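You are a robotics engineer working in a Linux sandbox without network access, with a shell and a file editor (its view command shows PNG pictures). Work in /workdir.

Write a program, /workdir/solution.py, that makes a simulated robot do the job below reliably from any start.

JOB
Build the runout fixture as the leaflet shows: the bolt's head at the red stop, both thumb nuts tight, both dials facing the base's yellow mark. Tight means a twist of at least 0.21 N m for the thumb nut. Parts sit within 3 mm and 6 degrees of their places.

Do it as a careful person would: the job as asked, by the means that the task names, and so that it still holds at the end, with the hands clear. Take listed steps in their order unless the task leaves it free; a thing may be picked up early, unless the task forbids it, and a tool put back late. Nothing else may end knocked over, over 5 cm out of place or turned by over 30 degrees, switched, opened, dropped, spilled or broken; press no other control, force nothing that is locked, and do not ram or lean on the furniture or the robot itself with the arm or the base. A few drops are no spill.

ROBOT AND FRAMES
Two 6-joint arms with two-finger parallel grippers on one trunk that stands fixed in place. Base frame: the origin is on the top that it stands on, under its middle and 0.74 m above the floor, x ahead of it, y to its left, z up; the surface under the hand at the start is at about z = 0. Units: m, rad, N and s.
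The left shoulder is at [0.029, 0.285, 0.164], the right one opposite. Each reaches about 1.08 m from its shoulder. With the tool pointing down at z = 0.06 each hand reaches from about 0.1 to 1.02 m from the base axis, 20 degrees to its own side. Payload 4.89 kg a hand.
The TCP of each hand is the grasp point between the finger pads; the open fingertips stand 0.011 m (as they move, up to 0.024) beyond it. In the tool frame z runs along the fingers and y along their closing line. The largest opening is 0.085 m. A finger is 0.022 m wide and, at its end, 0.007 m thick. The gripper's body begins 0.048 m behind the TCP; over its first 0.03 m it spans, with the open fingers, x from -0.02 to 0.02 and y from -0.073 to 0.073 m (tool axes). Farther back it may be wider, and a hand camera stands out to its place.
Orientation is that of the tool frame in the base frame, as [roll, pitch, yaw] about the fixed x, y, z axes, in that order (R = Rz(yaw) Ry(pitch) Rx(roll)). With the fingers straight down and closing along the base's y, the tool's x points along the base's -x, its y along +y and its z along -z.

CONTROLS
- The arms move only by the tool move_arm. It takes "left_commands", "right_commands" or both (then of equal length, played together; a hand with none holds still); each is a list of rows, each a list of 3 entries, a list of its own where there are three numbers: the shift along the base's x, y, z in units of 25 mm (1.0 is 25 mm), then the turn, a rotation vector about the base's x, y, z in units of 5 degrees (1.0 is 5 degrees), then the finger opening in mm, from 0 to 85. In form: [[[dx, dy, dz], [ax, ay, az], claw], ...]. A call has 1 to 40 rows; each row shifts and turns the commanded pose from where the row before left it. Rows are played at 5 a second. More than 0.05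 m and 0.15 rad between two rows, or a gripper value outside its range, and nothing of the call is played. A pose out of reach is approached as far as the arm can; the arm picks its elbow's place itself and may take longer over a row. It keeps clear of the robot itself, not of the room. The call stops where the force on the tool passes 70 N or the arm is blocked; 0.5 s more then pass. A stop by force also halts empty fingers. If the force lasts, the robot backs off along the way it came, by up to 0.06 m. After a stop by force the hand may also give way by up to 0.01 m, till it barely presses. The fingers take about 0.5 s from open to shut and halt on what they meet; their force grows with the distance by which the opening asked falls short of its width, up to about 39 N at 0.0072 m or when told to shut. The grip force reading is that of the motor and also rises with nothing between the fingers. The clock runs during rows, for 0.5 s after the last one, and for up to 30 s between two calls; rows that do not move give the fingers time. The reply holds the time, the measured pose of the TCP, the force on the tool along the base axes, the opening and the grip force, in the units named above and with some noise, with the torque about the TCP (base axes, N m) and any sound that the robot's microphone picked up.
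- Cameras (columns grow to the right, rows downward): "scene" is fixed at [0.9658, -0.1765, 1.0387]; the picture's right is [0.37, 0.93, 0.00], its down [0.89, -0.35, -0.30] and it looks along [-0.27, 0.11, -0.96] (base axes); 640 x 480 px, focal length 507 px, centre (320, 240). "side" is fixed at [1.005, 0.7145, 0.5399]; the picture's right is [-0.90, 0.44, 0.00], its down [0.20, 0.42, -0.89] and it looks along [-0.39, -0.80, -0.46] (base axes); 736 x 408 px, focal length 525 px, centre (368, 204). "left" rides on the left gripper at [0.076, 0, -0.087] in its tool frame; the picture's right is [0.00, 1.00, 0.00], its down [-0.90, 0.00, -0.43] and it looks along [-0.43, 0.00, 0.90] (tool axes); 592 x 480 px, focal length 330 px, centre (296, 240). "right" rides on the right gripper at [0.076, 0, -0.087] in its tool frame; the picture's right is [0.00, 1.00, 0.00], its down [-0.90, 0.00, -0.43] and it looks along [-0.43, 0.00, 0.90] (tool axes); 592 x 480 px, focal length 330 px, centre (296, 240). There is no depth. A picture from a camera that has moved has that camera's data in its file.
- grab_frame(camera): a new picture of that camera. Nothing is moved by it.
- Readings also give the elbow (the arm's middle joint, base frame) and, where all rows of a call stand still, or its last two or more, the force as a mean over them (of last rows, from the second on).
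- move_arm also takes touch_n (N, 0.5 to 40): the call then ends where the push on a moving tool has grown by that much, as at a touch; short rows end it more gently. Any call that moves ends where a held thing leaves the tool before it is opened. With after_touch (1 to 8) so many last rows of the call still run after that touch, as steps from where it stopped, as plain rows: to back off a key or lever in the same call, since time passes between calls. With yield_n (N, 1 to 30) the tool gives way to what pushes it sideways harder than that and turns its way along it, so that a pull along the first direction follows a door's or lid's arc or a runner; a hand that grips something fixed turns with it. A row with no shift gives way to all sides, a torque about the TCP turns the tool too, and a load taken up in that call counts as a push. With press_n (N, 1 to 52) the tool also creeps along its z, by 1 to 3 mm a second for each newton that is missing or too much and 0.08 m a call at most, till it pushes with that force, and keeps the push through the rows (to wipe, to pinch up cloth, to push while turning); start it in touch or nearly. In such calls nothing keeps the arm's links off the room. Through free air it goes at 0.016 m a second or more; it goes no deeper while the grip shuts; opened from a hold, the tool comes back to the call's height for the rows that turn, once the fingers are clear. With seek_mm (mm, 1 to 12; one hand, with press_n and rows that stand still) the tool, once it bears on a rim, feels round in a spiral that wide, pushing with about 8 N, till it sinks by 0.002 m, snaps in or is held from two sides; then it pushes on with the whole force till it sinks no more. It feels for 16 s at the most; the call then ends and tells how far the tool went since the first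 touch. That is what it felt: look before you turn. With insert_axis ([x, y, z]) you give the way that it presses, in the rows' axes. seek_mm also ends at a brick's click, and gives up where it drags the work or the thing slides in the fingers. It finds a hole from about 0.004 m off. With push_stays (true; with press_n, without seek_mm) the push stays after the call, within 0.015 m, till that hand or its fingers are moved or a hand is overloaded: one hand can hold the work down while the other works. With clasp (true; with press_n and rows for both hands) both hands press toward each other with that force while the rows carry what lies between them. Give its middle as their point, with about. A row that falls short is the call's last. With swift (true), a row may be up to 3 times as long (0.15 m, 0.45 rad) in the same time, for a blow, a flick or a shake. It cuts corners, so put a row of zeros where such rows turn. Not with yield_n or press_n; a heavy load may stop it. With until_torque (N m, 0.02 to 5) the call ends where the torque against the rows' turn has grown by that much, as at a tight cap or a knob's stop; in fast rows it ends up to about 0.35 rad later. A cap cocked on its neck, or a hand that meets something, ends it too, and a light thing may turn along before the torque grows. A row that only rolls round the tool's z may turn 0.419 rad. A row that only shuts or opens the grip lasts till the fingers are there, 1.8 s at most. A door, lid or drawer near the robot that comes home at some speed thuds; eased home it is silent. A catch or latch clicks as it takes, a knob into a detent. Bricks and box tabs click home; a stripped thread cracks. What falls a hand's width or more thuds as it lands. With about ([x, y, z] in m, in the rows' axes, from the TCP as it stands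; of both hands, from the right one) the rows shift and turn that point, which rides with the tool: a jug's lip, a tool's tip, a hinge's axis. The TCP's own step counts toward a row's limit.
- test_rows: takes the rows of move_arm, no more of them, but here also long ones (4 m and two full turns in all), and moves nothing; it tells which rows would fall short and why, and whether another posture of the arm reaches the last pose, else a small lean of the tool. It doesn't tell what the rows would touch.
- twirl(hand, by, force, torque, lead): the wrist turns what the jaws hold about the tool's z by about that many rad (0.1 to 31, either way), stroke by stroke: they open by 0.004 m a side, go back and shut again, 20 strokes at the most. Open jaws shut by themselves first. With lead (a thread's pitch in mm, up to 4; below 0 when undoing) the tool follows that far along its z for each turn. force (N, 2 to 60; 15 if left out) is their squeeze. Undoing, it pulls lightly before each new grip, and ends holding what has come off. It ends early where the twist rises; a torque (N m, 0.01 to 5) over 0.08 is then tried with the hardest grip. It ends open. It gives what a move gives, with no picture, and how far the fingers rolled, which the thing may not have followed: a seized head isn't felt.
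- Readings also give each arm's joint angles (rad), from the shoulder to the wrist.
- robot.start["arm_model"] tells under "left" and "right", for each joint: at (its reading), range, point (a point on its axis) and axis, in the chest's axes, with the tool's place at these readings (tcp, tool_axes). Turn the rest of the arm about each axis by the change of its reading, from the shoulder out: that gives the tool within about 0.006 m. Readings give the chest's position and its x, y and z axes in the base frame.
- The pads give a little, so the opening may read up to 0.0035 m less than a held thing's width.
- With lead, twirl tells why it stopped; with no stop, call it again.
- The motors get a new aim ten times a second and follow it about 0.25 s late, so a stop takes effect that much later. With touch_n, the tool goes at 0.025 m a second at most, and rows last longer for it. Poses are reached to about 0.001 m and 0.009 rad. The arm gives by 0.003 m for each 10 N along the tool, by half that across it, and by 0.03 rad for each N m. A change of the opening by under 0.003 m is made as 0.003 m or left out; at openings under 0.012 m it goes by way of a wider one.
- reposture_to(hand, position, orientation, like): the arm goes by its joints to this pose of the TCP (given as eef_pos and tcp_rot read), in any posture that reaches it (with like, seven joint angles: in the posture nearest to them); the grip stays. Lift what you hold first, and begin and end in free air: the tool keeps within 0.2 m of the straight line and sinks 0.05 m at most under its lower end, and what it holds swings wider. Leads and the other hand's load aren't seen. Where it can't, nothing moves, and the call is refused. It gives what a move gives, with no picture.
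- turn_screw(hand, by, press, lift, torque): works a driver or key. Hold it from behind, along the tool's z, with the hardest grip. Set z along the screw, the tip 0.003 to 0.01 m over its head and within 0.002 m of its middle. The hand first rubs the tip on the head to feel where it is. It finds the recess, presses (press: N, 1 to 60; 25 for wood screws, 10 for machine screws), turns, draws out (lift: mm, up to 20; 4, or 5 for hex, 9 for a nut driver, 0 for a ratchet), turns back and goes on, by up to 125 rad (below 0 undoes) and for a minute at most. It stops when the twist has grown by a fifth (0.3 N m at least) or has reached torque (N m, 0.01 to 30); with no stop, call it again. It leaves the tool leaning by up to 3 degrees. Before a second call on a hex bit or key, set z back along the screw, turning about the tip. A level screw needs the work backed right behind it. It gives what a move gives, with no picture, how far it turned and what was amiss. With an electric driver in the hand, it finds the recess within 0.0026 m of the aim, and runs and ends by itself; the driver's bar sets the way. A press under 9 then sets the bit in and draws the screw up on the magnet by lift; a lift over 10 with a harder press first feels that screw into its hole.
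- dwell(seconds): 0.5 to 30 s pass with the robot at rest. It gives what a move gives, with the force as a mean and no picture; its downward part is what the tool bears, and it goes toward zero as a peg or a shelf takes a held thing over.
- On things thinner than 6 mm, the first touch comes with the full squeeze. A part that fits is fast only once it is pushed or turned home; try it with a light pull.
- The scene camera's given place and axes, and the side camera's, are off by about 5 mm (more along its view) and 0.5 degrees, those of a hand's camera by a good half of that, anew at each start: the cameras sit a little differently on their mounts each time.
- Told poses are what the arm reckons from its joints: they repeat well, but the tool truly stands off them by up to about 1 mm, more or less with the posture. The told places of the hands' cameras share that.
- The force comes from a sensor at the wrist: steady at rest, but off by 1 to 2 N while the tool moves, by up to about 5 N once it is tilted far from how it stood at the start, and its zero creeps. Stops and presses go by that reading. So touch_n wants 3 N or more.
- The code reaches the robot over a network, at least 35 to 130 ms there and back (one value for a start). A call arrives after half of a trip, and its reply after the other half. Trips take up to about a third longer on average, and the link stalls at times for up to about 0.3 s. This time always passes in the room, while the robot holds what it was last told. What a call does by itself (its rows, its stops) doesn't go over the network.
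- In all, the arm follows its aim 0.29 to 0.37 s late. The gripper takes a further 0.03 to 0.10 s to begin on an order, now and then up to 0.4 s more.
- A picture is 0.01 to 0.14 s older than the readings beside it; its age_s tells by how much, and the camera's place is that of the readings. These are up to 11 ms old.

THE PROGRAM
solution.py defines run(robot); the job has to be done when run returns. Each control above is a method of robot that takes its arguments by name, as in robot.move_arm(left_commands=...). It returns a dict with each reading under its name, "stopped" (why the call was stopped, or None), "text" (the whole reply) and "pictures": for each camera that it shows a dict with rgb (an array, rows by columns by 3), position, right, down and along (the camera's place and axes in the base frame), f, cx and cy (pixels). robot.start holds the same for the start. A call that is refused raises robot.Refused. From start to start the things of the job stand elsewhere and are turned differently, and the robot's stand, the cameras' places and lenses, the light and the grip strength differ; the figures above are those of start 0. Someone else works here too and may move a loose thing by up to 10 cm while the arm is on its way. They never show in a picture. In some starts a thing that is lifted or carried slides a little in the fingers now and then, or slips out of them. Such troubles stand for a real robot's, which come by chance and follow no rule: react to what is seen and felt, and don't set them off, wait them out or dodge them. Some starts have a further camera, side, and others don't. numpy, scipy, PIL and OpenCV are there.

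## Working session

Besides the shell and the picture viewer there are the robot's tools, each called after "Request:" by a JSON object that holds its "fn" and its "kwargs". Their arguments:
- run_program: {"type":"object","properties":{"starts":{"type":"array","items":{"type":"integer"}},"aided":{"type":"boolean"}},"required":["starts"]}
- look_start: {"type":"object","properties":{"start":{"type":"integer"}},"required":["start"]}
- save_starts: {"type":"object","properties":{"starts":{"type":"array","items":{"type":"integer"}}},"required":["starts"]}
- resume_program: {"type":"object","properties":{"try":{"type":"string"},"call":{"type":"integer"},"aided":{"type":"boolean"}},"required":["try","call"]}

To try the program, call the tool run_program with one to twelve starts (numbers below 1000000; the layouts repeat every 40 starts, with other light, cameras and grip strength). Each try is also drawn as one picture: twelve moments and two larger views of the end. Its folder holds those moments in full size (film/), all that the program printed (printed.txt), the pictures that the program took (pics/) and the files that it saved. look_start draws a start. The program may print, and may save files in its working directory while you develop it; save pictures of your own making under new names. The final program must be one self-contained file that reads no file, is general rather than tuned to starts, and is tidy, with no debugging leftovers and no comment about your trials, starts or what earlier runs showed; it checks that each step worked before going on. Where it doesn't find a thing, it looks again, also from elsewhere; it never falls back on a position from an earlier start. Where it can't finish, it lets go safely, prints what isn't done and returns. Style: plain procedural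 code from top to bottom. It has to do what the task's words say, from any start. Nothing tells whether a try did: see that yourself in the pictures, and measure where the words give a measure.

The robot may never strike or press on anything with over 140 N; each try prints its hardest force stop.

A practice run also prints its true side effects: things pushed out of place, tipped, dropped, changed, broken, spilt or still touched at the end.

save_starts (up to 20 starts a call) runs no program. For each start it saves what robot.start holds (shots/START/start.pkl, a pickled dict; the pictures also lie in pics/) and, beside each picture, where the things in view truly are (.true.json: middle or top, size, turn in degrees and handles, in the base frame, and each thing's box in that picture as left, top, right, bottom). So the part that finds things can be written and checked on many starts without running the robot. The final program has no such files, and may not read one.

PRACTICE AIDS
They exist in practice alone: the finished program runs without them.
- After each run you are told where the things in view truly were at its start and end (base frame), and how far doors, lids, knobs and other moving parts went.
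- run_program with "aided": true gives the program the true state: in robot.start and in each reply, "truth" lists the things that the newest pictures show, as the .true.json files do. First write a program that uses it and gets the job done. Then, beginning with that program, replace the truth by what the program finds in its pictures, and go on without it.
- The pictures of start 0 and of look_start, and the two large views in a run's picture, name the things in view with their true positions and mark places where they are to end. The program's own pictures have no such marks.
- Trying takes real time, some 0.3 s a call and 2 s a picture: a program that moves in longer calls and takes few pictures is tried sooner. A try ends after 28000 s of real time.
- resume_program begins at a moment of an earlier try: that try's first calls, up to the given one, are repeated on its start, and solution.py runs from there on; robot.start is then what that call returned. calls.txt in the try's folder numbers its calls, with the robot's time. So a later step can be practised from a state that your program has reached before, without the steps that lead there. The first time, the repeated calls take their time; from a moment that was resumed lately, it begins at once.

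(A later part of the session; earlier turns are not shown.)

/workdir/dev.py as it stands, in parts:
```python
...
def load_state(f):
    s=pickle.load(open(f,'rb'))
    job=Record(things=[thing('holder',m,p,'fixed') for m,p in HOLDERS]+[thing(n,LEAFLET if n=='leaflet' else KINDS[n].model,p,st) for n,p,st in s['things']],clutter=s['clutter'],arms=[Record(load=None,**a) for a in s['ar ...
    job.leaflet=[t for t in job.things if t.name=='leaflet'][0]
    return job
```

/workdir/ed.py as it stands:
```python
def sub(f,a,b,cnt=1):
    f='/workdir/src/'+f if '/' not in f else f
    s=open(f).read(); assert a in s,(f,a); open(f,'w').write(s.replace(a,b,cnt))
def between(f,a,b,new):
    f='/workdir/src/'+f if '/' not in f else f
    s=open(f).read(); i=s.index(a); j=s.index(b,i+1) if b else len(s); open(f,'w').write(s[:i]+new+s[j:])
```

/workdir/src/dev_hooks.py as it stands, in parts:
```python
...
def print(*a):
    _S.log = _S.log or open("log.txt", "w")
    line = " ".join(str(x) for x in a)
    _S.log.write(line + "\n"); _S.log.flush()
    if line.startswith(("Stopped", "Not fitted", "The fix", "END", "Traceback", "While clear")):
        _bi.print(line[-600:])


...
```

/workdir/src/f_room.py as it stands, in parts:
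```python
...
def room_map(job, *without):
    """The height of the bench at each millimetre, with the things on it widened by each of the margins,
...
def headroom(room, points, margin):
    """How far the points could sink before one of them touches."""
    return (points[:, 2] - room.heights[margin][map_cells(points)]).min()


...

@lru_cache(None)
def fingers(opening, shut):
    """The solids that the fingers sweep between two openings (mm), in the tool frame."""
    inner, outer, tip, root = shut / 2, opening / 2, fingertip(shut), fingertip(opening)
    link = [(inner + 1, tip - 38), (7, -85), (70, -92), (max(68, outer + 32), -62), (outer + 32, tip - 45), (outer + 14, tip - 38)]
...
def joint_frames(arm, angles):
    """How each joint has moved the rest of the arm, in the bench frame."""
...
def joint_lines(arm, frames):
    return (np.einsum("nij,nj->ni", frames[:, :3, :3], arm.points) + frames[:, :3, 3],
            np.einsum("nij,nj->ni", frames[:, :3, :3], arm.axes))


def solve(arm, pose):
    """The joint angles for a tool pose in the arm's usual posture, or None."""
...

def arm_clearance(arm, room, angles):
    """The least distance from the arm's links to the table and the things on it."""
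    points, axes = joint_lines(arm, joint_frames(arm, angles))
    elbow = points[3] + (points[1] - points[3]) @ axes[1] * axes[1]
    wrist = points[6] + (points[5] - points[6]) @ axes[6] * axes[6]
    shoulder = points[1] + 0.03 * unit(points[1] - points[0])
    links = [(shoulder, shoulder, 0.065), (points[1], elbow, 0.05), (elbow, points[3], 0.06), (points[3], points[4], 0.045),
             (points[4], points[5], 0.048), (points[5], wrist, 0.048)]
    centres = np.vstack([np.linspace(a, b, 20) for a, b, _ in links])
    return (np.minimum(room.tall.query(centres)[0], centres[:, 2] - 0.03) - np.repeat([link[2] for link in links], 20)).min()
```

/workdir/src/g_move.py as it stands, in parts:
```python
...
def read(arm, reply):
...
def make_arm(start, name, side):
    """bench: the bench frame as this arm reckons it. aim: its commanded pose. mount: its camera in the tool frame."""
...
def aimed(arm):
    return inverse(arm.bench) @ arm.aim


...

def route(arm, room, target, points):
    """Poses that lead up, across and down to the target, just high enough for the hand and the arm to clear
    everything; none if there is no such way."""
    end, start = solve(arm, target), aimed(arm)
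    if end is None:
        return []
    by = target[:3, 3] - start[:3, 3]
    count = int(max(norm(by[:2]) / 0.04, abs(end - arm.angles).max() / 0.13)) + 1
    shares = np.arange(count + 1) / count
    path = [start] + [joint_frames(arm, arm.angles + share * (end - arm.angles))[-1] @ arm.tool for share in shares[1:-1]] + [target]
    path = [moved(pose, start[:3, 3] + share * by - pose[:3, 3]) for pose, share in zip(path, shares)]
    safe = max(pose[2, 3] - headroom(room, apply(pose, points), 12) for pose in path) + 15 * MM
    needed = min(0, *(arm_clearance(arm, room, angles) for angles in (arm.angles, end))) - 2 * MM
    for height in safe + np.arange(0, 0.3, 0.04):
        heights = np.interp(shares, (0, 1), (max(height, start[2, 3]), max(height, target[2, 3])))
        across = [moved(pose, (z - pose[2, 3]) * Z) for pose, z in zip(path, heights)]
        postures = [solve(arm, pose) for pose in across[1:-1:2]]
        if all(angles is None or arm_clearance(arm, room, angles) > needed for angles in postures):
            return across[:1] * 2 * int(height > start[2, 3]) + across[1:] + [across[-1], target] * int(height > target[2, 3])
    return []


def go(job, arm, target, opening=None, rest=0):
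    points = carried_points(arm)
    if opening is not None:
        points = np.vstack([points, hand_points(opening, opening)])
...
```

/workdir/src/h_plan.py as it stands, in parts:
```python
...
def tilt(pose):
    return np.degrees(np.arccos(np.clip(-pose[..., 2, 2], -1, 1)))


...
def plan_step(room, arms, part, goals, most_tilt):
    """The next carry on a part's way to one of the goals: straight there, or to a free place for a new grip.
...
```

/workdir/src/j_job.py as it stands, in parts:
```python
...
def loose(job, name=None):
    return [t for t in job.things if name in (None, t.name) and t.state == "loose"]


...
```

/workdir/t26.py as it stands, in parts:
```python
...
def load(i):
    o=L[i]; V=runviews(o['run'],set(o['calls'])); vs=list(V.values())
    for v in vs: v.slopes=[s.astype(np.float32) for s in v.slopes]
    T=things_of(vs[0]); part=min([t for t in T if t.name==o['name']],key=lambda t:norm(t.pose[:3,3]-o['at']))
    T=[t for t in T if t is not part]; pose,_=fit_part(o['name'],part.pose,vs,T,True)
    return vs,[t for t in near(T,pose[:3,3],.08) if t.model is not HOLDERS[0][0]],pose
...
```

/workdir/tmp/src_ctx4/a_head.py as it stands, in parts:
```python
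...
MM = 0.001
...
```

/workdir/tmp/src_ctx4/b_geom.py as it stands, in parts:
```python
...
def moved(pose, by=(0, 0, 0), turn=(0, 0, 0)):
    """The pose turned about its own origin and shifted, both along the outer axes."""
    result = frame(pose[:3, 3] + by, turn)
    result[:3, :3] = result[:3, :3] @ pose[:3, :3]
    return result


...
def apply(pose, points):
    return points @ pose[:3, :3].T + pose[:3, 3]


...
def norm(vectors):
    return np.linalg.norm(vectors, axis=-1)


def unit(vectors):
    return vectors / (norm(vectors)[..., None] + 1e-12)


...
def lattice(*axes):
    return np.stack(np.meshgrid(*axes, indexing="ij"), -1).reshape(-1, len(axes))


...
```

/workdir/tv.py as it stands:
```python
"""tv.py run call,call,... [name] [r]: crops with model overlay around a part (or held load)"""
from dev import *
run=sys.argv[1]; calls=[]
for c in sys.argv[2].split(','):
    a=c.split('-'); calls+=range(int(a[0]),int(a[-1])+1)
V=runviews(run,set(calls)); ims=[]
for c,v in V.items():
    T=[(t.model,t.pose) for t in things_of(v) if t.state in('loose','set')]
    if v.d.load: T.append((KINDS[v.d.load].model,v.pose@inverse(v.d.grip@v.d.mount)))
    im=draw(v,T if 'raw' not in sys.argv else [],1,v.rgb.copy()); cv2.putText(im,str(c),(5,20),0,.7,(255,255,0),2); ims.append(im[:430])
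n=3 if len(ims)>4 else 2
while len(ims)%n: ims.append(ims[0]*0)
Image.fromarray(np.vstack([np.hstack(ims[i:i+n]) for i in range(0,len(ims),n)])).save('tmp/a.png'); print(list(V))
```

```bash
cd /workdir; cat > tmp/e3.py <<'E'
from ed import *
between('f_room.py','def arm_clearance(',None,'''def arm_clearance(arm, room, angles):
    """The least distance from the arm's links to the table and the things on it, or from the hand to its own shoulder."""
    frames = joint_frames(arm, angles)
    points, axes = joint_lines(arm, frames)
    elbow = points[3] + (points[1] - points[3]) @ axes[1] * axes[1]
    wrist = points[6] + (points[5] - points[6]) @ axes[6] * axes[6]
    shoulder = points[1] + 0.03 * unit(points[1] - points[0])
    links = [(shoulder, shoulder, 0.065), (points[1], elbow, 0.05), (elbow, points[3], 0.06), (points[3], points[4], 0.045),
             (points[4], points[5], 0.048), (points[5], wrist, 0.048)]
    centres = np.vstack([np.linspace(a, b, 20) for a, b, _ in links])
    outer = np.minimum(room.tall.query(centres)[0], centres[:, 2] - 0.03) - np.repeat([link[2] for link in links], 20)
    inner = norm(apply(frames[-1] @ arm.tool, HAND_CORNERS)[:, None, :2] - np.linspace(points[0], points[1], 6)[:, :2]) - 0.086
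    return min(outer.min(), inner.min())


''')
sub('f_room.py','''

@lru_cache(None)
def hand_points(''','''HAND_CORNERS = np.vstack([lattice([-20, 20], [-75, 75], [-90, -50]), lattice([-11, 11], [-50, 50], [11]),
                          lattice([-53, 100], [-17, 17], [-120, -78]), lattice([-35, 35], [-35, 35], [-190])]) * MM


@lru_cache(None)
def hand_points(''')
between('g_move.py','def route(','def go(','''def route(arm, room, target, points):
    """Poses that lead up, across and down to the target, just high enough for the hand and the arm to clear
    everything, and if need be in a bow round the shoulder; none if there is no such way."""
    end, start = solve(arm, target), aimed(arm)
    if end is None:
        return []
    by = target[:3, 3] - start[:3, 3]
    needed = min(0, *(arm_clearance(arm, room, angles) for angles in (arm.angles, end))) - 2 * MM
    for bow in 0, 0.06, 0.14:
        count = int(max((norm(by[:2]) + 2 * bow) / 0.04, abs(end - arm.angles).max() / 0.13)) + 1
        shares = np.arange(count + 1) / count
        path = [joint_frames(arm, arm.angles + share * (end - arm.angles))[-1] @ arm.tool for share in shares[1:-1]]
        path = [moved(pose, start[:3, 3] + share * by + bow * np.sin(np.pi * share) * X - pose[:3, 3])
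                for pose, share in zip([start, *path, target], shares)]
        safe = max(pose[2, 3] - headroom(room, apply(pose, points), 12) for pose in path) + 15 * MM
        for height in safe + np.arange(0, 0.3, 0.04):
            heights = np.interp(shares, (0, 1), (max(height, start[2, 3]), max(height, target[2, 3])))
            across = [moved(pose, (z - pose[2, 3]) * Z) for pose, z in zip(path, heights)]
            postures = (solve(arm, pose) for pose in across[1:-1:2])
            if all(angles is None or arm_clearance(arm, room, angles) > needed for angles in postures):
                return across[:1] * 2 * int(height > start[2, 3]) + across[1:] + [across[-1], target] * int(height > target[2, 3])
    return []


''')
E
PYTHONPATH=. python tmp/e3.py; tail -5 src/f_room.py | cat -A | tail -4; cat > t49b.py <<'E'
from dev import *
O=pickle.load(open('runs/024_start0/self.pkl','rb')); arm=make_arm(tools.load(0),'right',-1)
room=Record(tall=cKDTree([[0,0,-5.]]))
R=np.array([[0 if 'every row' in t else 1 if 'body' in t else 2, arm_clearance(arm,room,ang)*1000] for pose,ang,t in O])
print('ok',np.percentile(R[R[:,0]==0,1],[0,1,5,10,20]),'body',np.sort(R[R[:,0]==1,1])[-25:])
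job=load_state('runs/023_start10/state181.pkl')
part=min(loose(job,'riser'),key=lambda t:t.pose[0,3]); print(part.pose[:3,3])
t=time.time(); p=plan_step(room_map(job,part),job.arms,part,[],0); print(p and (p.arm.name,p.cost,tilt(p.start@p.grip)),time.time()-t)
E
python t49b.py; python tv.py 023_start9 288-298
```

```text
    inner = norm(apply(frames[-1] @ arm.tool, HAND_CORNERS)[:, None, :2] - np.linspace(points[0], points[1], 6)[:, :2]) - 0.086$
    return min(outer.min(), inner.min())$
$
$
ok [-85.3 -78.4 -65.9 -48.8 -10.7] body [-36.7 -36.6 -35.7 -35.3 -34.9 -34.4 -34.  -32.7 -31.7 -31.1 -30.9 -30.2 -30.  -29.2 -25.7 -25.5 -24.1 -22.4 -21.9 -19.3 -19.1 -12.9 -10.5  -6.6   2.2]
[-0.2 -0.3  0. ]
('right', np.float64(7.683270530260874), np.float64(37.49999999794847)) 1.1475939750671387
[288, 290, 292, 294, 296, 298]
```

View /workdir/tmp/a.png

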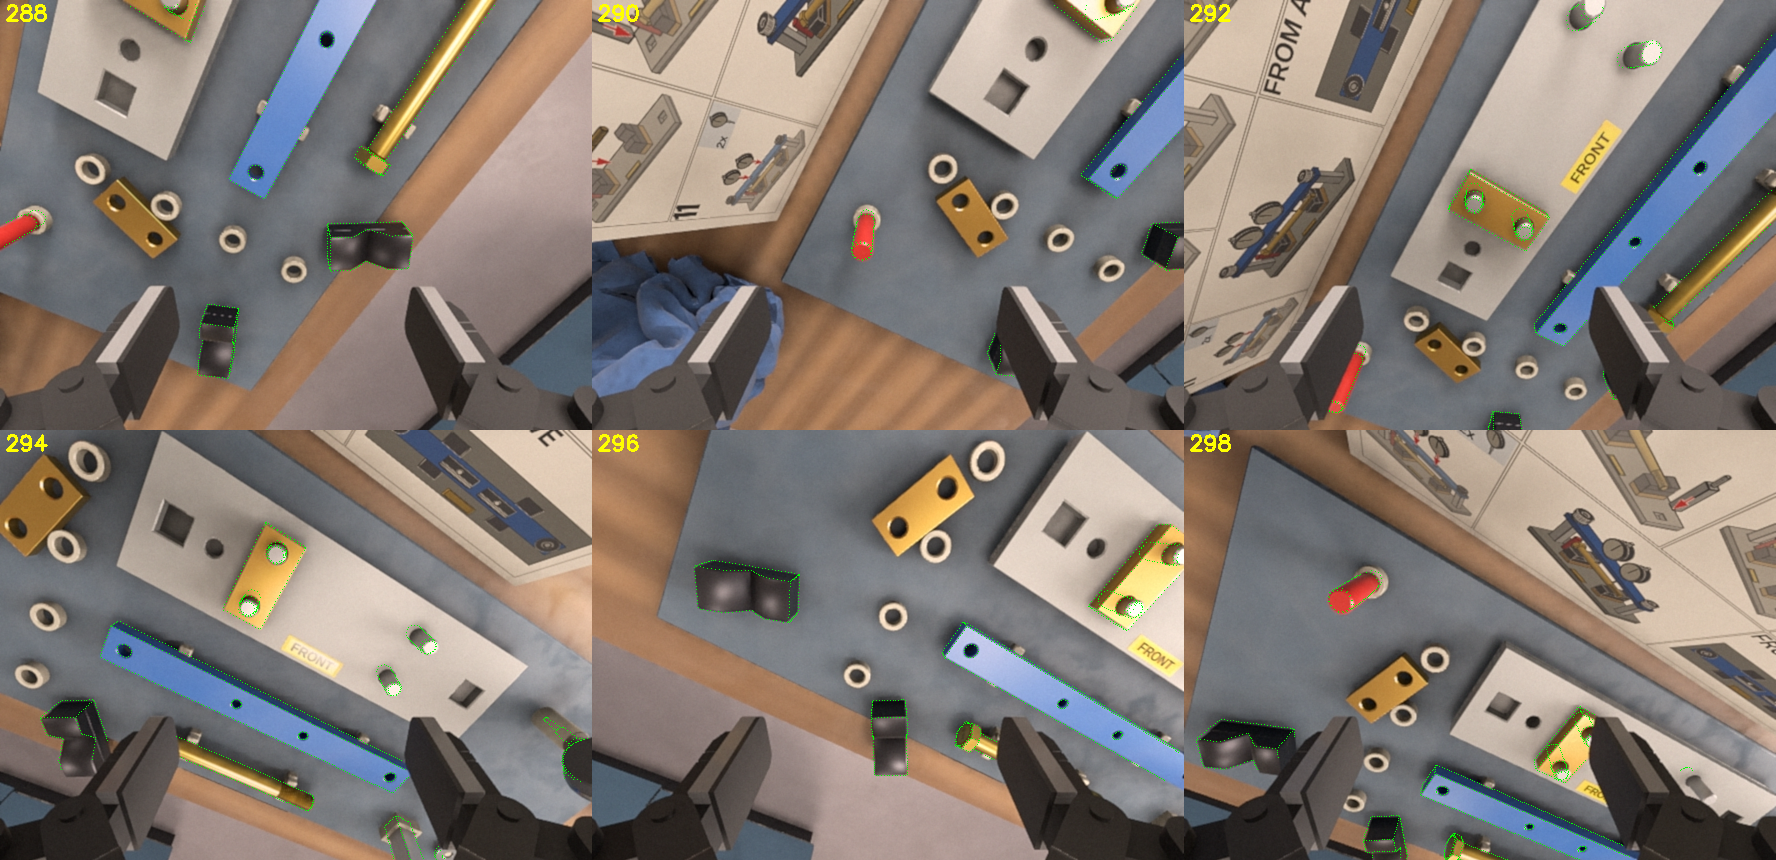

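```bash
cd /workdir; grep -E "CHECKPOINT|found|Trying|plan|slide.*s0" runs/023_start21/log.txt | grep -v "d\[0. 0. 0.\] r\[0. 0. 0.\] s0...$" | sed -n '18,200p' | cut -c1-140
```

```text
  #79 t106 found dial at[-56.5 269.9  19. ] d[0. 0. 0.] r[0. 0. 0.] s0.50 up[ 1. -0.  0.]
  #79 t106 found dial at[225.4 449.5  10.6] d[0. 0. 0.] r[0. 0. 0.] s0.49 up[-1.  0. -0.]
CHECKPOINT call 79 done 0 t106 cpu47 missing []
plan dial left True 3.8 45.0 45.0 54 62 70 [-6. -0. 15.]
CHECKPOINT call 99 done 0 t172 cpu57 missing []
plan dial left True 2.8 45.0 45.0 54 70 70 [ 6. -0. 12.]
Trying again: the dial has been moved.
  #120 t208 found dial at[182.9 489.8  10.6] d[0. 0. 0.] r[0. 0. 0.] s0.46 up[-1.  0. -0.]
CHECKPOINT call 120 done 0 t208 cpu67 missing []
plan dial left True 2.8 45.0 45.0 54 70 70 [ 6. -0. 12.]
CHECKPOINT call 139 done 0 t247 cpu70 missing []
plan dowel right True 0.4 0.0 0.0 12 28 28 [-3.  0. 21.]
CHECKPOINT call 165 done 1 t287 cpu73 missing []
plan dowel right True 0.3 0.0 0.0 12 28 28 [ 0.  0. 21.]
CHECKPOINT call 189 done 2 t320 cpu75 missing []
CHECKPOINT call 195 done 2 t339 cpu77 missing []
plan dowel right True 0.3 0.0 0.0 12 28 28 [ 0.  0. 21.]
CHECKPOINT call 221 done 3 t380 cpu79 missing []
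plan dowel right True 0.4 0.0 0.0 12 28 28 [ 0.  0. 21.]
  #235 t400 slide dowel at[-0.6  0.  23. ] d[-0.5  0.   1.9] r[0. 0. 0.] s0.50
CHECKPOINT call 247 done 4 t417 cpu81 missing []
plan riser right True 0.6 0.0 0.0 30 46 46 [ 0. -0. 20.]
CHECKPOINT call 267 done 5 t444 cpu83 missing []
plan riser right True 0.7 0.0 0.0 30 46 46 [ 0. -0. 20.]
CHECKPOINT call 286 done 6 t470 cpu85 missing []
plan vee right True 1.1 0.0 0.0 64 78 78 [0. 0. 7.]
CHECKPOINT call 306 done 7 t500 cpu87 missing []
plan vee right True 1.1 0.0 0.0 64 80 80 [ 0.  0. 16.]
Trying again: the vee has turned in the fingers.
Trying again: the vee slipped out of the fingers.
  #332 t536 found vee at[ 103.8 -393.4   14. ] d[0. 0. 0.] r[0. 0. 0.] s0.63 up[-0. -0.  1.]
CHECKPOINT call 332 done 7 t536 cpu94 missing []
plan vee right True 1.1 0.0 0.0 64 78 78 [ 0.  0. 11.]
CHECKPOINT call 351 done 8 t566 cpu96 missing []
plan stop right True 0.3 0.0 0.0 14 30 30 [ 0.  0. 28.]
CHECKPOINT call 374 done 9 t597 cpu98 missing []
plan bolt right True 0.2 0.0 0.0 16 32 32 [ 0. -0. 10.]
CHECKPOINT call 393 done 10 t623 cpu101 missing []
plan column left True 0.7 0.0 0.0 20 36 36 [ 0.  0. 21.]
CHECKPOINT call 418 done 11 t670 cpu105 missing []
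plan column left True 0.3 0.0 0.0 20 36 36 [ 0.  0. 21.]
Trying again: the column slipped out of the fingers.
  #444 t710 found column at[ 85.1 185.6  33.7] d[0. 0. 0.] r[0. 0. 0.] s0.53 up[-1.  0.  0.]
CHECKPOINT call 444 done 11 t710 cpu112 missing []
plan column right False 7.7 30.0 60.0 20 34 36 [ 4.  0. 22.]
CHECKPOINT call 482 done 11 t783 cpu122 missing []
plan column left True 0.4 0.0 0.0 20 36 36 [ 0.  0. 21.]
CHECKPOINT call 506 done 12 t824 cpu125 missing []
plan bridge right True 0.2 0.0 0.0 30 46 46 [ 0. -0. 12.]
CHECKPOINT call 526 done 13 t861 cpu129 missing []
plan washer left True 1.3 0.0 0.0 26 40 42 [-0.  0. 18.]
CHECKPOINT call 547 done 14 t900 cpu133 missing []
plan washer left True 1.1 0.0 0.0 26 40 42 [-0.  0. 18.]
CHECKPOINT call 567 done 15 t930 cpu137 missing []
plan nut left True 0.7 0.0 0.0 28 44 44 [ 0.  0. 18.]
CHECKPOINT call 586 done 16 t975 cpu139 missing []
plan dial left False 5.8 45.0 45.0 54 70 70 [ 6. -0. 12.]
  #600 t1008 slide dial at[ 5.6  0.  14. ] d[0.6 0.  0.7] r[-0.2 -1.2 -0.2] s0.37
CHECKPOINT call 606 done 16 t1016 cpu149 missing []
plan dial left True 2.8 45.0 45.0 54 70 70 [ 6. -0. 12.]
CHECKPOINT call 626 done 16 t1051 cpu153 missing []
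plan dial left False 5.8 45.0 45.0 54 70 70 [ 6. -0. 12.]
CHECKPOINT call 644 done 16 t1085 cpu162 missing []
plan dial left True 2.8 45.0 45.0 54 70 70 [ 6. -0. 12.]
CHECKPOINT call 664 done 16 t1119 cpu166 missing []
plan dial left False 5.8 45.0 45.0 54 70 70 [ 6. -0. 12.]
CHECKPOINT call 682 done 16 t1153 cpu175 missing []
plan dial left True 2.8 45.0 45.0 54 70 70 [ 6. -0. 12.]
  #696 t1178 slide dial at[ 5.7 -0.  13.3] d[-0.2  0.   0.5] r[-0.9 -0.1 -0.9] s0.44
CHECKPOINT call 703 done 16 t1189 cpu179 missing []
plan dial left False 5.8 45.0 45.0 54 70 70 [ 6. -0. 12.]
CHECKPOINT call 721 done 16 t1222 cpu187 missing []
plan dial left True 2.8 45.0 45.0 54 70 70 [ 6. -0. 12.]
  #735 t1248 slide dial at[ 5.2 -0.  14.5] d[-0.2  0.   1.5] r[-2.3  2.3 -2.2] s0.45
CHECKPOINT call 742 done 16 t1259 cpu193 missing []
plan dial left False 5.8 45.0 45.0 54 70 70 [ 6. -0. 12.]
CHECKPOINT call 766 done 16 t1303 cpu204 missing []
plan dial left True 2.8 45.0 45.0 54 70 70 [ 6. -0. 12.]
CHECKPOINT call 785 done 16 t1336 cpu208 missing []
plan dial left False 5.8 45.0 45.0 54 70 70 [ 6. -0. 12.]
  #799 t1364 slide dial at[ 6.5 -0.  14.6] d[1.  0.  1.5] r[0.4 1.4 0.4] s0.32
  #801 t1367 slide dial at[ 6.4  0.  13.4] d[-0.1  0.  -1.2] r[-0.8 -2.  -0.8] s0.38
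CHECKPOINT call 807 done 16 t1374 cpu216 missing []
plan dial left True 2.8 45.0 45.0 54 70 70 [ 6. -0. 12.]
  #821 t1398 slide dial at[ 6.3 -0.  13.8] d[0.4 0.  1.9] r[-2.5  0.8 -2.5] s0.46
CHECKPOINT call 828 done 16 t1409 cpu220 missing []
plan dial left False 5.8 45.0 45.0 54 70 70 [ 6. -0. 12.]
  #842 t1440 slide dial at[ 7.6 -0.  12.9] d[1.4 0.  0.5] r[0.1 0.  0.1] s0.39
CHECKPOINT call 848 done 16 t1447 cpu229 missing []
plan dial left True 2.8 45.0 45.0 54 70 70 [ 6. -0. 12.]
CHECKPOINT call 867 done 16 t1481 cpu232 missing []
plan dial left False 5.8 45.0 45.0 54 70 70 [ 6. -0. 12.]
CHECKPOINT call 885 done 16 t1516 cpu240 missing []
plan dial left True 2.8 45.0 45.0 54 70 70 [ 6. -0. 12.]
CHECKPOINT call 904 done 16 t1549 cpu243 missing []
plan dial left False 5.8 45.0 45.0 54 70 70 [ 6. -0. 12.]
CHECKPOINT call 922 done 16 t1584 cpu250 missing []
plan dial left True 2.8 45.0 45.0 54 70 70 [ 6. -0. 12.]
Trying again: the dial slipped out of the fingers.
  #948 t1625 found dial at[129.5 316.8  20.6] d[0. 0. 0.] r[0. 0. 0.] s0.43 up[-1.  0.  0.]
CHECKPOINT call 948 done 16 t1625 cpu263 missing []
plan dial left True 2.7 45.0 45.0 54 70 70 [ 6. -0. 12.]
CHECKPOINT call 967 done 16 t1666 cpu266 missing []
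plan dial left False 5.8 45.0 45.0 54 70 70 [ 6. -0. 12.]
CHECKPOINT call 991 done 16 t1709 cpu277 missing []
plan dial left True 2.7 45.0 45.0 54 70 70 [ 6. -0. 12.]
CHECKPOINT call 1010 done 16 t1743 cpu280 missing []
plan dial left False 5.8 45.0 45.0 54 70 70 [ 6. -0. 12.]
  #1024 t1771 slide dial at[ 6.8 -0.  13.5] d[1.4 0.  0.8] r[-0.2  3.3 -0.2] s0.44
CHECKPOINT call 1030 done 16 t1778 cpu288 missing []
plan dial left True 2.8 45.0 45.0 54 70 70 [ 6. -0. 12.]
CHECKPOINT call 1049 done 16 t1812 cpu293 missing []
plan dial left False 5.8 45.0 45.0 54 70 70 [ 6. -0. 12.]
  #1063 t1840 slide dial at[ 1.8 -0.  18.1] d[-4.3  0.   5.7] r[-0.3  0.7 -0.2] s0.26
CHECKPOINT call 1075 done 16 t1856 cpu306 missing []
plan dial left True 2.8 45.0 45.0 54 70 70 [ 6. -0. 12.]
CHECKPOINT call 1094 done 16 t1893 cpu310 missing []
plan dial left False 5.8 45.0 45.0 54 70 70 [ 6. -0. 12.]
CHECKPOINT call 1112 done 16 t1928 cpu317 missing []
plan dial left True 2.8 45.0 45.0 54 70 70 [ 6. -0. 12.]
  #1126 t1953 slide dial at[ 6.7 -0.  12.3] d[0.1 0.  0.6] r[-0.9  0.2 -0.9] s0.44
CHECKPOINT call 1133 done 16 t1964 cpu321 missing []
plan dial left False 5.8 45.0 45.0 54 70 70 [ 6. -0. 12.]
CHECKPOINT call 1151 done 16 t1998 cpu329 missing []
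plan dial left True 2.8 45.0 45.0 54 70 70 [ 6. -0. 12.]
  #1165 t2024 slide dial at[ 6.  -0.  12.5] d[0.  0.  0.6] r[-0.9  0.2 -0.9] s0.45
CHECKPOINT call 1172 done 16 t2035 cpu333 missing []
plan dial left False 5.8 45.0 45.0 54 70 70 [ 6. -0. 12.]
CHECKPOINT call 1190 done 16 t2070 cpu341 missing []
plan dial left True 2.8 45.0 45.0 54 70 70 [ 6. -0. 12.]
CHECKPOINT call 1209 done 16 t2104 cpu345 missing []
plan dial left False 5.8 45.0 45.0 54 70 70 [ 6. -0. 12.]
  #1223 t2134 slide dial at[ 7.  -0.  13.4] d[1.4 0.  0.3] r[ 0.1 -0.3  0.1] s0.40
CHECKPOINT call 1229 done 16 t2141 cpu352 missing []
plan dial left True 2.8 45.0 45.0 54 70 70 [ 6. -0. 12.]
  #1243 t2167 slide dial at[ 6.3 -0.  12.9] d[-0.3  0.   0.8] r[-0.9  0.2 -0.9] s0.44
CHECKPOINT call 1251 done 16 t2179 cpu356 missing []
plan dial left False 5.8 45.0 45.0 54 70 70 [ 6. -0. 12.]
Trying again: the dial slipped out of the fingers.
  #1277 t2228 found dial at[-15.5 313.1  58.8] d[0. 0. 0.] r[0. 0. 0.] s0.48 up[ 1. -0.  0.]
CHECKPOINT call 1277 done 16 t2228 cpu389 missing []
plan dial left True 2.7 37.0 54.0 54 70 70 [-3.  0. 12.]
  #1291 t2277 slide dial at[-4.2  0.  14. ] d[-0.5  0.   1.5] r[ 0.2 -0.4 -0.3] s0.40
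CHECKPOINT call 1299 done 16 t2290 cpu395 missing []
plan dial left False 5.8 45.0 45.0 54 70 70 [ 6. -0. 12.]
  #1313 t2320 slide dial at[ 6.7 -0.  12.9] d[ 1.5  0.  -0.1] r[-0.3 -0.8 -0.3] s0.39
CHECKPOINT call 1319 done 16 t2327 cpu404 missing []
plan dial left True 2.8 45.0 45.0 54 70 70 [ 6. -0. 12.]
  #1333 t2352 slide dial at[ 5.6 -0.  14.1] d[-0.1  0.   0.9] r[-0.9  0.2 -0.9] s0.45
CHECKPOINT call 1340 done 16 t2364 cpu409 missing []
plan dial left False 5.8 45.0 45.0 54 70 70 [ 6. -0. 12.]
  #1354 t2394 slide dial at[ 6.9 -0.  12.6] d[ 1.4  0.  -0.2] r[-0.6 -0.3 -0.6] s0.38
CHECKPOINT call 1360 done 16 t2402 cpu419 missing []
plan dial left True 2.8 45.0 45.0 54 70 70 [ 6. -0. 12.]
CHECKPOINT call 1380 done 16 t2437 cpu424 missing []
plan dial left False 5.8 45.0 45.0 54 70 70 [ 6. -0. 12.]
  #1394 t2467 slide dial at[ 6.9  0.  12.9] d[ 1.4  0.  -0. ] r[-0.2 -0.1 -0.2] s0.40
CHECKPOINT call 1400 done 16 t2474 cpu433 missing []
plan dial left True 2.8 45.0 45.0 54 70 70 [ 6. -0. 12.]
  #1414 t2499 slide dial at[ 6.3 -0.  12.6] d[-0.1  0.   0.7] r[-1.2  0.2 -1.2] s0.46
CHECKPOINT call 1421 done 16 t2510 cpu438 missing []
plan dial left False 5.8 45.0 45.0 54 70 70 [ 6. -0. 12.]
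CHECKPOINT call 1439 done 16 t2544 cpu447 missing []
plan dial left True 2.8 45.0 45.0 54 70 70 [ 6. -0. 12.]
CHECKPOINT call 1458 done 16 t2577 cpu452 missing []
plan dial left False 5.8 45.0 45.0 54 70 70 [ 6. -0. 12.]
CHECKPOINT call 1476 done 16 t2613 cpu460 missing []
plan dial left True 2.8 45.0 45.0 54 70 70 [ 6. -0. 12.]
CHECKPOINT call 1495 done 16 t2645 cpu464 missing []
plan dial left False 5.8 45.0 45.0 54 70 70 [ 6. -0. 12.]
  #1509 t2675 slide dial at[ 6.1 -0.  13.7] d[0.9 0.  0.4] r[-0.9  0.  -0.9] s0.36
CHECKPOINT call 1515 done 16 t2683 cpu472 missing []
plan dial left True 2.8 45.0 45.0 54 70 70 [ 6. -0. 12.]
CHECKPOINT call 1535 done 16 t2717 cpu476 missing []
plan dial left False 5.8 45.0 45.0 54 70 70 [ 6. -0. 12.]
  #1549 t2745 slide dial at[ 7.3 -0.  12.7] d[ 1.3  0.  -0.2] r[-0.3 -0.4 -0.3] s0.38
CHECKPOINT call 1555 done 16 t2753 cpu484 missing []
plan dial left True 2.8 45.0 45.0 54 70 70 [ 6. -0. 12.]
CHECKPOINT call 1575 done 16 t2789 cpu489 missing []
plan dial left False 5.8 45.0 45.0 54 70 70 [ 6. -0. 12.]
Trying again: the dial has turned in the fingers.
Trying again: the dial is not where it was.
  #1611 t2852 found dial at[207.8 458.6   9. ] d[0. 0. 0.] r[0. 0. 0.] s0.45 up[1. 0. 0.]
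```

```bash
cd /workdir; python tv.py 023_start3 408,417-421,436-445
```

```text
[408, 417, 419, 421, 436, 438, 440, 442, 445]
```

View /workdir/tmp/a.png

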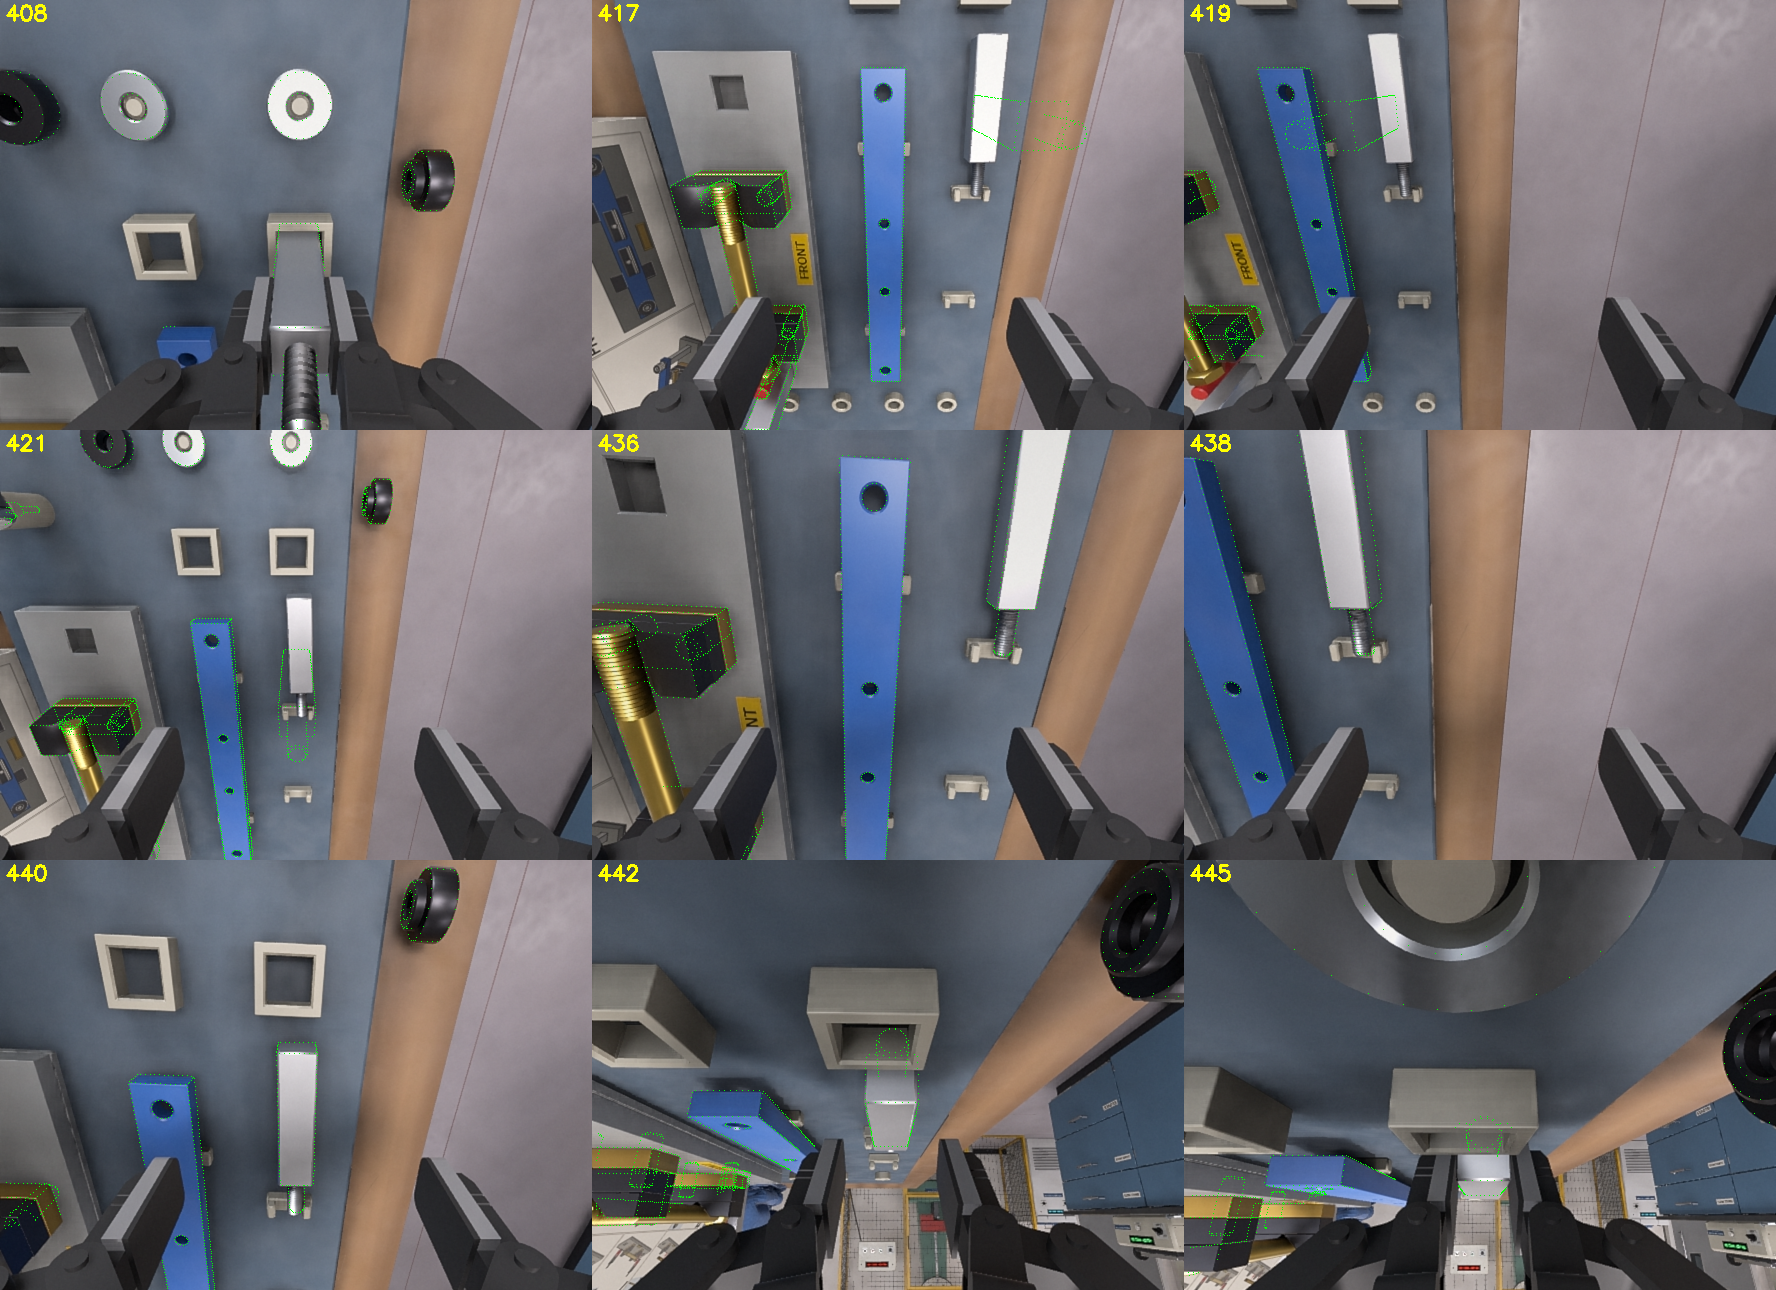

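```bash
cd /workdir; python - <<'E'
import re,glob,collections,numpy as np
for what in ('found','located','glance'):
    R=collections.defaultdict(list)
    for f in sorted(glob.glob('runs/02[023]_*/log.txt')):
        for m in re.findall(r'#(\d+) t\d+ '+what+r' (\w+) at.* s([\d.]+)',open(f).read()):
            R[m[1]].append((float(m[2]),f[5:-8]+'#'+m[0]))
    print(what)
    for k,v in R.items():
        v.sort(); print('  ',k,len(v),'median',v[len(v)//2][0],' '.join(f'{s}@{w[1:]}'.replace('_start',':') for s,w in v[:7]))
E
grep -B12 -A14 "askew" runs/023_start24/log.txt | cut -c1-170
```

```text
found
   washer 39 median 0.58 0.44@23:10#79 0.49@23:10#79 0.54@23:11#79 0.55@20:14#495 0.55@20:5#77 0.55@20:8#77 0.56@23:9#79
   bridge 20 median 0.67 0.63@23:24#79 0.64@20:5#77 0.64@22:5#77 0.64@23:10#79 0.64@23:5#79 0.65@22:9#77 0.65@23:11#79
   column 43 median 0.48 0.39@23:10#532 0.39@23:10#79 0.42@23:11#79 0.43@22:21#77 0.44@20:8#77 0.44@23:1#79 0.45@20:5#77
   stop 20 median 0.6 0.54@22:5#77 0.55@22:9#77 0.56@20:6#77 0.57@20:12#77 0.57@23:24#79 0.58@22:1#77 0.58@23:9#79
   bolt 22 median 0.48 0.44@20:5#388 0.44@22:5#77 0.44@23:11#79 0.45@20:5#77 0.45@20:7#416 0.45@23:10#79 0.45@23:5#79
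   nut 40 median 0.61 0.47@23:10#79 0.49@23:10#79 0.52@20:5#77 0.53@20:8#77 0.53@23:11#79 0.56@20:7#77 0.56@20:8#77
   dial 48 median 0.48 0.33@23:10#532 0.37@23:10#79 0.4@20:2#679 0.43@20:7#77 0.43@20:8#558 0.43@23:21#948 0.44@20:5#77
   dowel 80 median 0.52 0.38@23:1#79 0.41@20:2#77 0.42@20:12#77 0.42@22:5#77 0.43@20:12#77 0.43@22:5#77 0.43@22:9#77
   vee 41 median 0.57 0.44@23:24#79 0.46@22:5#77 0.48@20:7#77 0.48@23:11#79 0.49@23:5#79 0.5@20:12#77 0.5@20:6#77
   riser 49 median 0.61 0.41@23:9#394 0.42@23:9#469 0.45@23:9#381 0.48@23:9#368 0.51@23:9#355 0.54@23:9#329 0.55@20:12#77
located
   nut 70 median 0.53 0.43@23:5#616 0.47@20:12#561 0.47@20:6#563 0.47@23:5#609 0.48@20:7#565 0.48@20:8#505 0.48@23:24#638
   dial 200 median 0.51 0.06@23:21#1598 0.07@20:8#545 0.08@20:2#666 0.08@20:2#795 0.15@23:10#554 0.2@20:8#641 0.38@23:10#85
   dowel 81 median 0.47 0.37@23:1#192 0.39@23:9#310 0.4@20:14#155 0.4@23:9#304 0.41@23:5#220 0.42@20:6#148 0.42@20:6#228
   bolt 19 median 0.51 0.36@20:7#103 0.4@23:24#425 0.43@23:5#399 0.45@20:12#334 0.45@20:5#373 0.46@20:7#401 0.47@20:12#177
   riser 63 median 0.63 0.09@20:2#293 0.54@23:9#278 0.55@20:5#271 0.56@20:2#312 0.56@20:6#173 0.56@23:9#316 0.57@23:24#188
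   vee 41 median 0.53 0.46@23:24#321 0.48@23:24#360 0.49@20:6#311 0.49@23:11#283 0.49@23:24#124 0.5@23:24#379 0.51@20:12#291
   stop 33 median 0.56 0.47@23:9#208 0.5@23:24#188 0.53@23:11#324 0.53@23:24#400 0.53@23:3#183 0.53@23:5#375 0.54@20:5#350
   bridge 49 median 0.68 0.48@23:5#602 0.49@20:6#556 0.5@23:11#553 0.51@23:24#631 0.52@20:7#641 0.55@20:14#614 0.55@23:21#1753
   column 54 median 0.47 0.18@23:3#421 0.2@20:2#478 0.35@20:5#144 0.41@20:7#442 0.41@23:1#360 0.41@23:5#419 0.42@20:5#414
   washer 31 median 0.53 0.49@23:1#210 0.49@23:5#507 0.5@20:14#501 0.51@20:5#501 0.51@20:8#444 0.51@20:8#464 0.51@23:1#429
   leaflet 23 median 0.46 0.37@23:5#6 0.37@23:5#635 0.4@23:3#6 0.42@23:10#6 0.42@23:5#166 0.43@23:1#6 0.43@23:11#586
glance
   dial 222 median 0.46 0.06@23:21#107 0.2@23:21#1069 0.21@23:21#985 0.22@23:10#101 0.22@23:21#760 0.25@23:21#721 0.29@23:21#1439
   dowel 134 median 0.46 0.25@20:12#224 0.28@23:5#264 0.3@23:10#157 0.32@20:5#186 0.32@23:24#118 0.32@23:5#214 0.33@20:5#212
   riser 59 median 0.57 0.41@23:11#257 0.44@23:1#251 0.46@23:24#354 0.48@23:24#335 0.48@23:5#330 0.48@23:9#272 0.49@23:1#272
   vee 67 median 0.53 0.41@23:11#296 0.41@23:24#362 0.42@23:24#381 0.42@23:3#330 0.42@23:5#369 0.43@23:11#285 0.43@23:24#394
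   stop 28 median 0.54 0.45@23:1#334 0.49@23:11#326 0.5@20:5#367 0.5@20:6#348 0.5@23:1#319 0.5@23:5#393 0.51@20:14#340
   bolt 30 median 0.49 0.4@23:24#427 0.4@23:5#401 0.44@23:1#342 0.44@23:24#438 0.46@23:1#353 0.47@20:5#375 0.47@23:5#412
   column 66 median 0.5 0.38@23:10#364 0.39@23:3#467 0.42@23:21#482 0.42@23:21#491 0.42@23:3#495 0.43@23:3#442 0.43@23:5#421
   bridge 26 median 0.66 0.57@23:1#412 0.59@23:5#481 0.61@20:5#476 0.61@23:1#423 0.62@20:7#501 0.62@23:11#431 0.63@23:21#515
   washer 52 median 0.48 0.36@23:21#567 0.39@23:1#443 0.39@23:5#501 0.39@23:5#520 0.4@23:11#471 0.4@23:21#555 0.4@23:3#558
   nut 54 median 0.45 0.39@23:11#509 0.39@23:21#1688 0.39@23:21#586 0.39@23:24#567 0.39@23:3#633 0.39@23:5#558 0.4@23:1#481
  #205 t374 r n7 {'press_n': 28, 'yield_n': 1.5} at[-21.3 -62.   76.3] err[-0.8 -0.4  7.2] F[-2.2  0.7 26.9] T[-13.  -3.  -1.] g22.0 w0.0  
  #205 t374 pushed dowel at[-21.3 -62.   76.3] d[-1.3 -0.   0. ] r[-0.4 -0.1 -0. ] s28.00
  #206 t376 r n7 {'press_n': 36, 'yield_n': 1.5} at[-21.5 -62.2  76.2] err[-0.2 -0.2 11.2] F[-1.3  1.7 35. ] T[-8. -8. -2.] g22.1 w0.0  
  #206 t376 pushed dowel at[-21.5 -62.2  76.2] d[-1.5 -0.2 -0.1] r[-0.1 -0.4 -0. ] s36.00
  #207 t378 r n4 {} at[-25.2 -64.7  89.3] err[-3.7 -2.5 -1.9] F[-0.3  1.8 -0.1] T[-27.  -5.  -1.] g0.1 w28.1  right joints allow a turn about the tool's z of: [3.142, -2.
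  #208 t378 glance dowel at[-20.1 -62.4  34.9] d[-0.1 -0.4  0. ] r[ 0.   0.  -0.7] s0.37
CHECKPOINT call 208 done 1 t378 cpu99 missing []
  #214 t384 located dowel at[  55.6 -194.8   27. ] d[0.3 0.1 0. ] r[-0.   0.   1.7] s0.46
plan dowel right True 0.3 0.0 0.0 12 28 28 [ 0.  0. 21.]
  #216 t387 glance dowel at[  55.5 -195.1   27. ] d[-0.1 -0.3  0. ] r[ 0.   0.  -2.2] s0.46
  #217 t389 r n7 {'touch_n': 6} at[  55.8 -194.9   48.6] err[ 0.2 -0.2  0.6] F[0.4 1.4 0.3] T[-18.   5.   0.] g0.1 w28.1  
  #222 t395 slide dowel at[ 0.1  0.  21.8] d[0. 0. 0.] r[0. 0. 0.] s0.20
Trying again: the dowel lies askew in the fingers.
   (at #222 t395)
  #225 t403 r n14 {'touch_n': 4} at[ 163.9 -139.2   48.7] err[ 0.6 -0.2 14.9] F[0.5 1.5 1.6] T[-20.   1.  -1.] g31.9 w11.9 stopped in row 12 (right hand): the force on th
  #233 t412 located dowel at[ 163.6 -139.2   27. ] d[-0.2  0.1  0.1] r[ 0.   0.3 -5.2] s0.47
  #239 t418 located dowel at[ 163.7 -139.1   27. ] d[0.1 0.1 0. ] r[ 0.  -0.  -4.1] s0.45
plan dowel right True 0.4 0.0 0.0 12 28 28 [ 0.  0. 21.]
  #241 t421 glance dowel at[ 163.5 -139.5   27. ] d[-0.3 -0.4  0. ] r[-0.  -0.  -2.3] s0.44
  #242 t423 r n6 {'touch_n': 6} at[ 163.4 -139.6   48.2] err[-0.4 -0.6  0.2] F[0.3 1.2 0.2] T[-17.   3.  -1.] g0.0 w28.4  
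  #247 t429 slide dowel at[-0.7  0.  21.3] d[0. 0. 0.] r[0. 0. 0.] s0.48
  #248 t431 r n6 {'touch_n': 4} at[ 20.  -62.   65.5] err[ 0.6  0.3 12.2] F[ 0.6  1.6 -1. ] T[-11.  -3.  -4.] g32.3 w11.9 stopped in row 5 (right hand): the force on the 
  #248 t431 lowered dowel at[ 20.  -62.   65.5] d[0.6 0.3 9.2] r[-0.1 -0.   0.2] s0.00
  #249 t433 r n8 {'press_n': 16, 'yield_n': 1.5, 'insert_axis': [0, 0, -1]} at[ 20.2 -61.9  63.1] err[ 0.2  0.1 -2.4] F[-0.9  0.3 15.3] T[-11.  -3.  -1.] g31.5 w11.9  
  #249 t433 pressed dowel at[ 20.2 -61.9  63.1] d[0.8 0.4 6.8] r[0.1 0.  0.3] s0.00
  #254 t440 r n4 {'touch_n': 4} at[ 19.5 -62.   83. ] err[-0.5 -0.   6.7] F[-0.1  0.9  1.7] T[-11.  -4.   1.] g21.6 w0.0 stopped in row 4 (right hand): the force on the t
  #255 t442 r n7 {'press_n': 20, 'yield_n': 1.5} at[ 19.6 -62.   81.2] err[ 0.1  0.  -1.8] F[-1.8  0.2 21.1] T[-14.   3.   0.] g22.1 w0.0  
```

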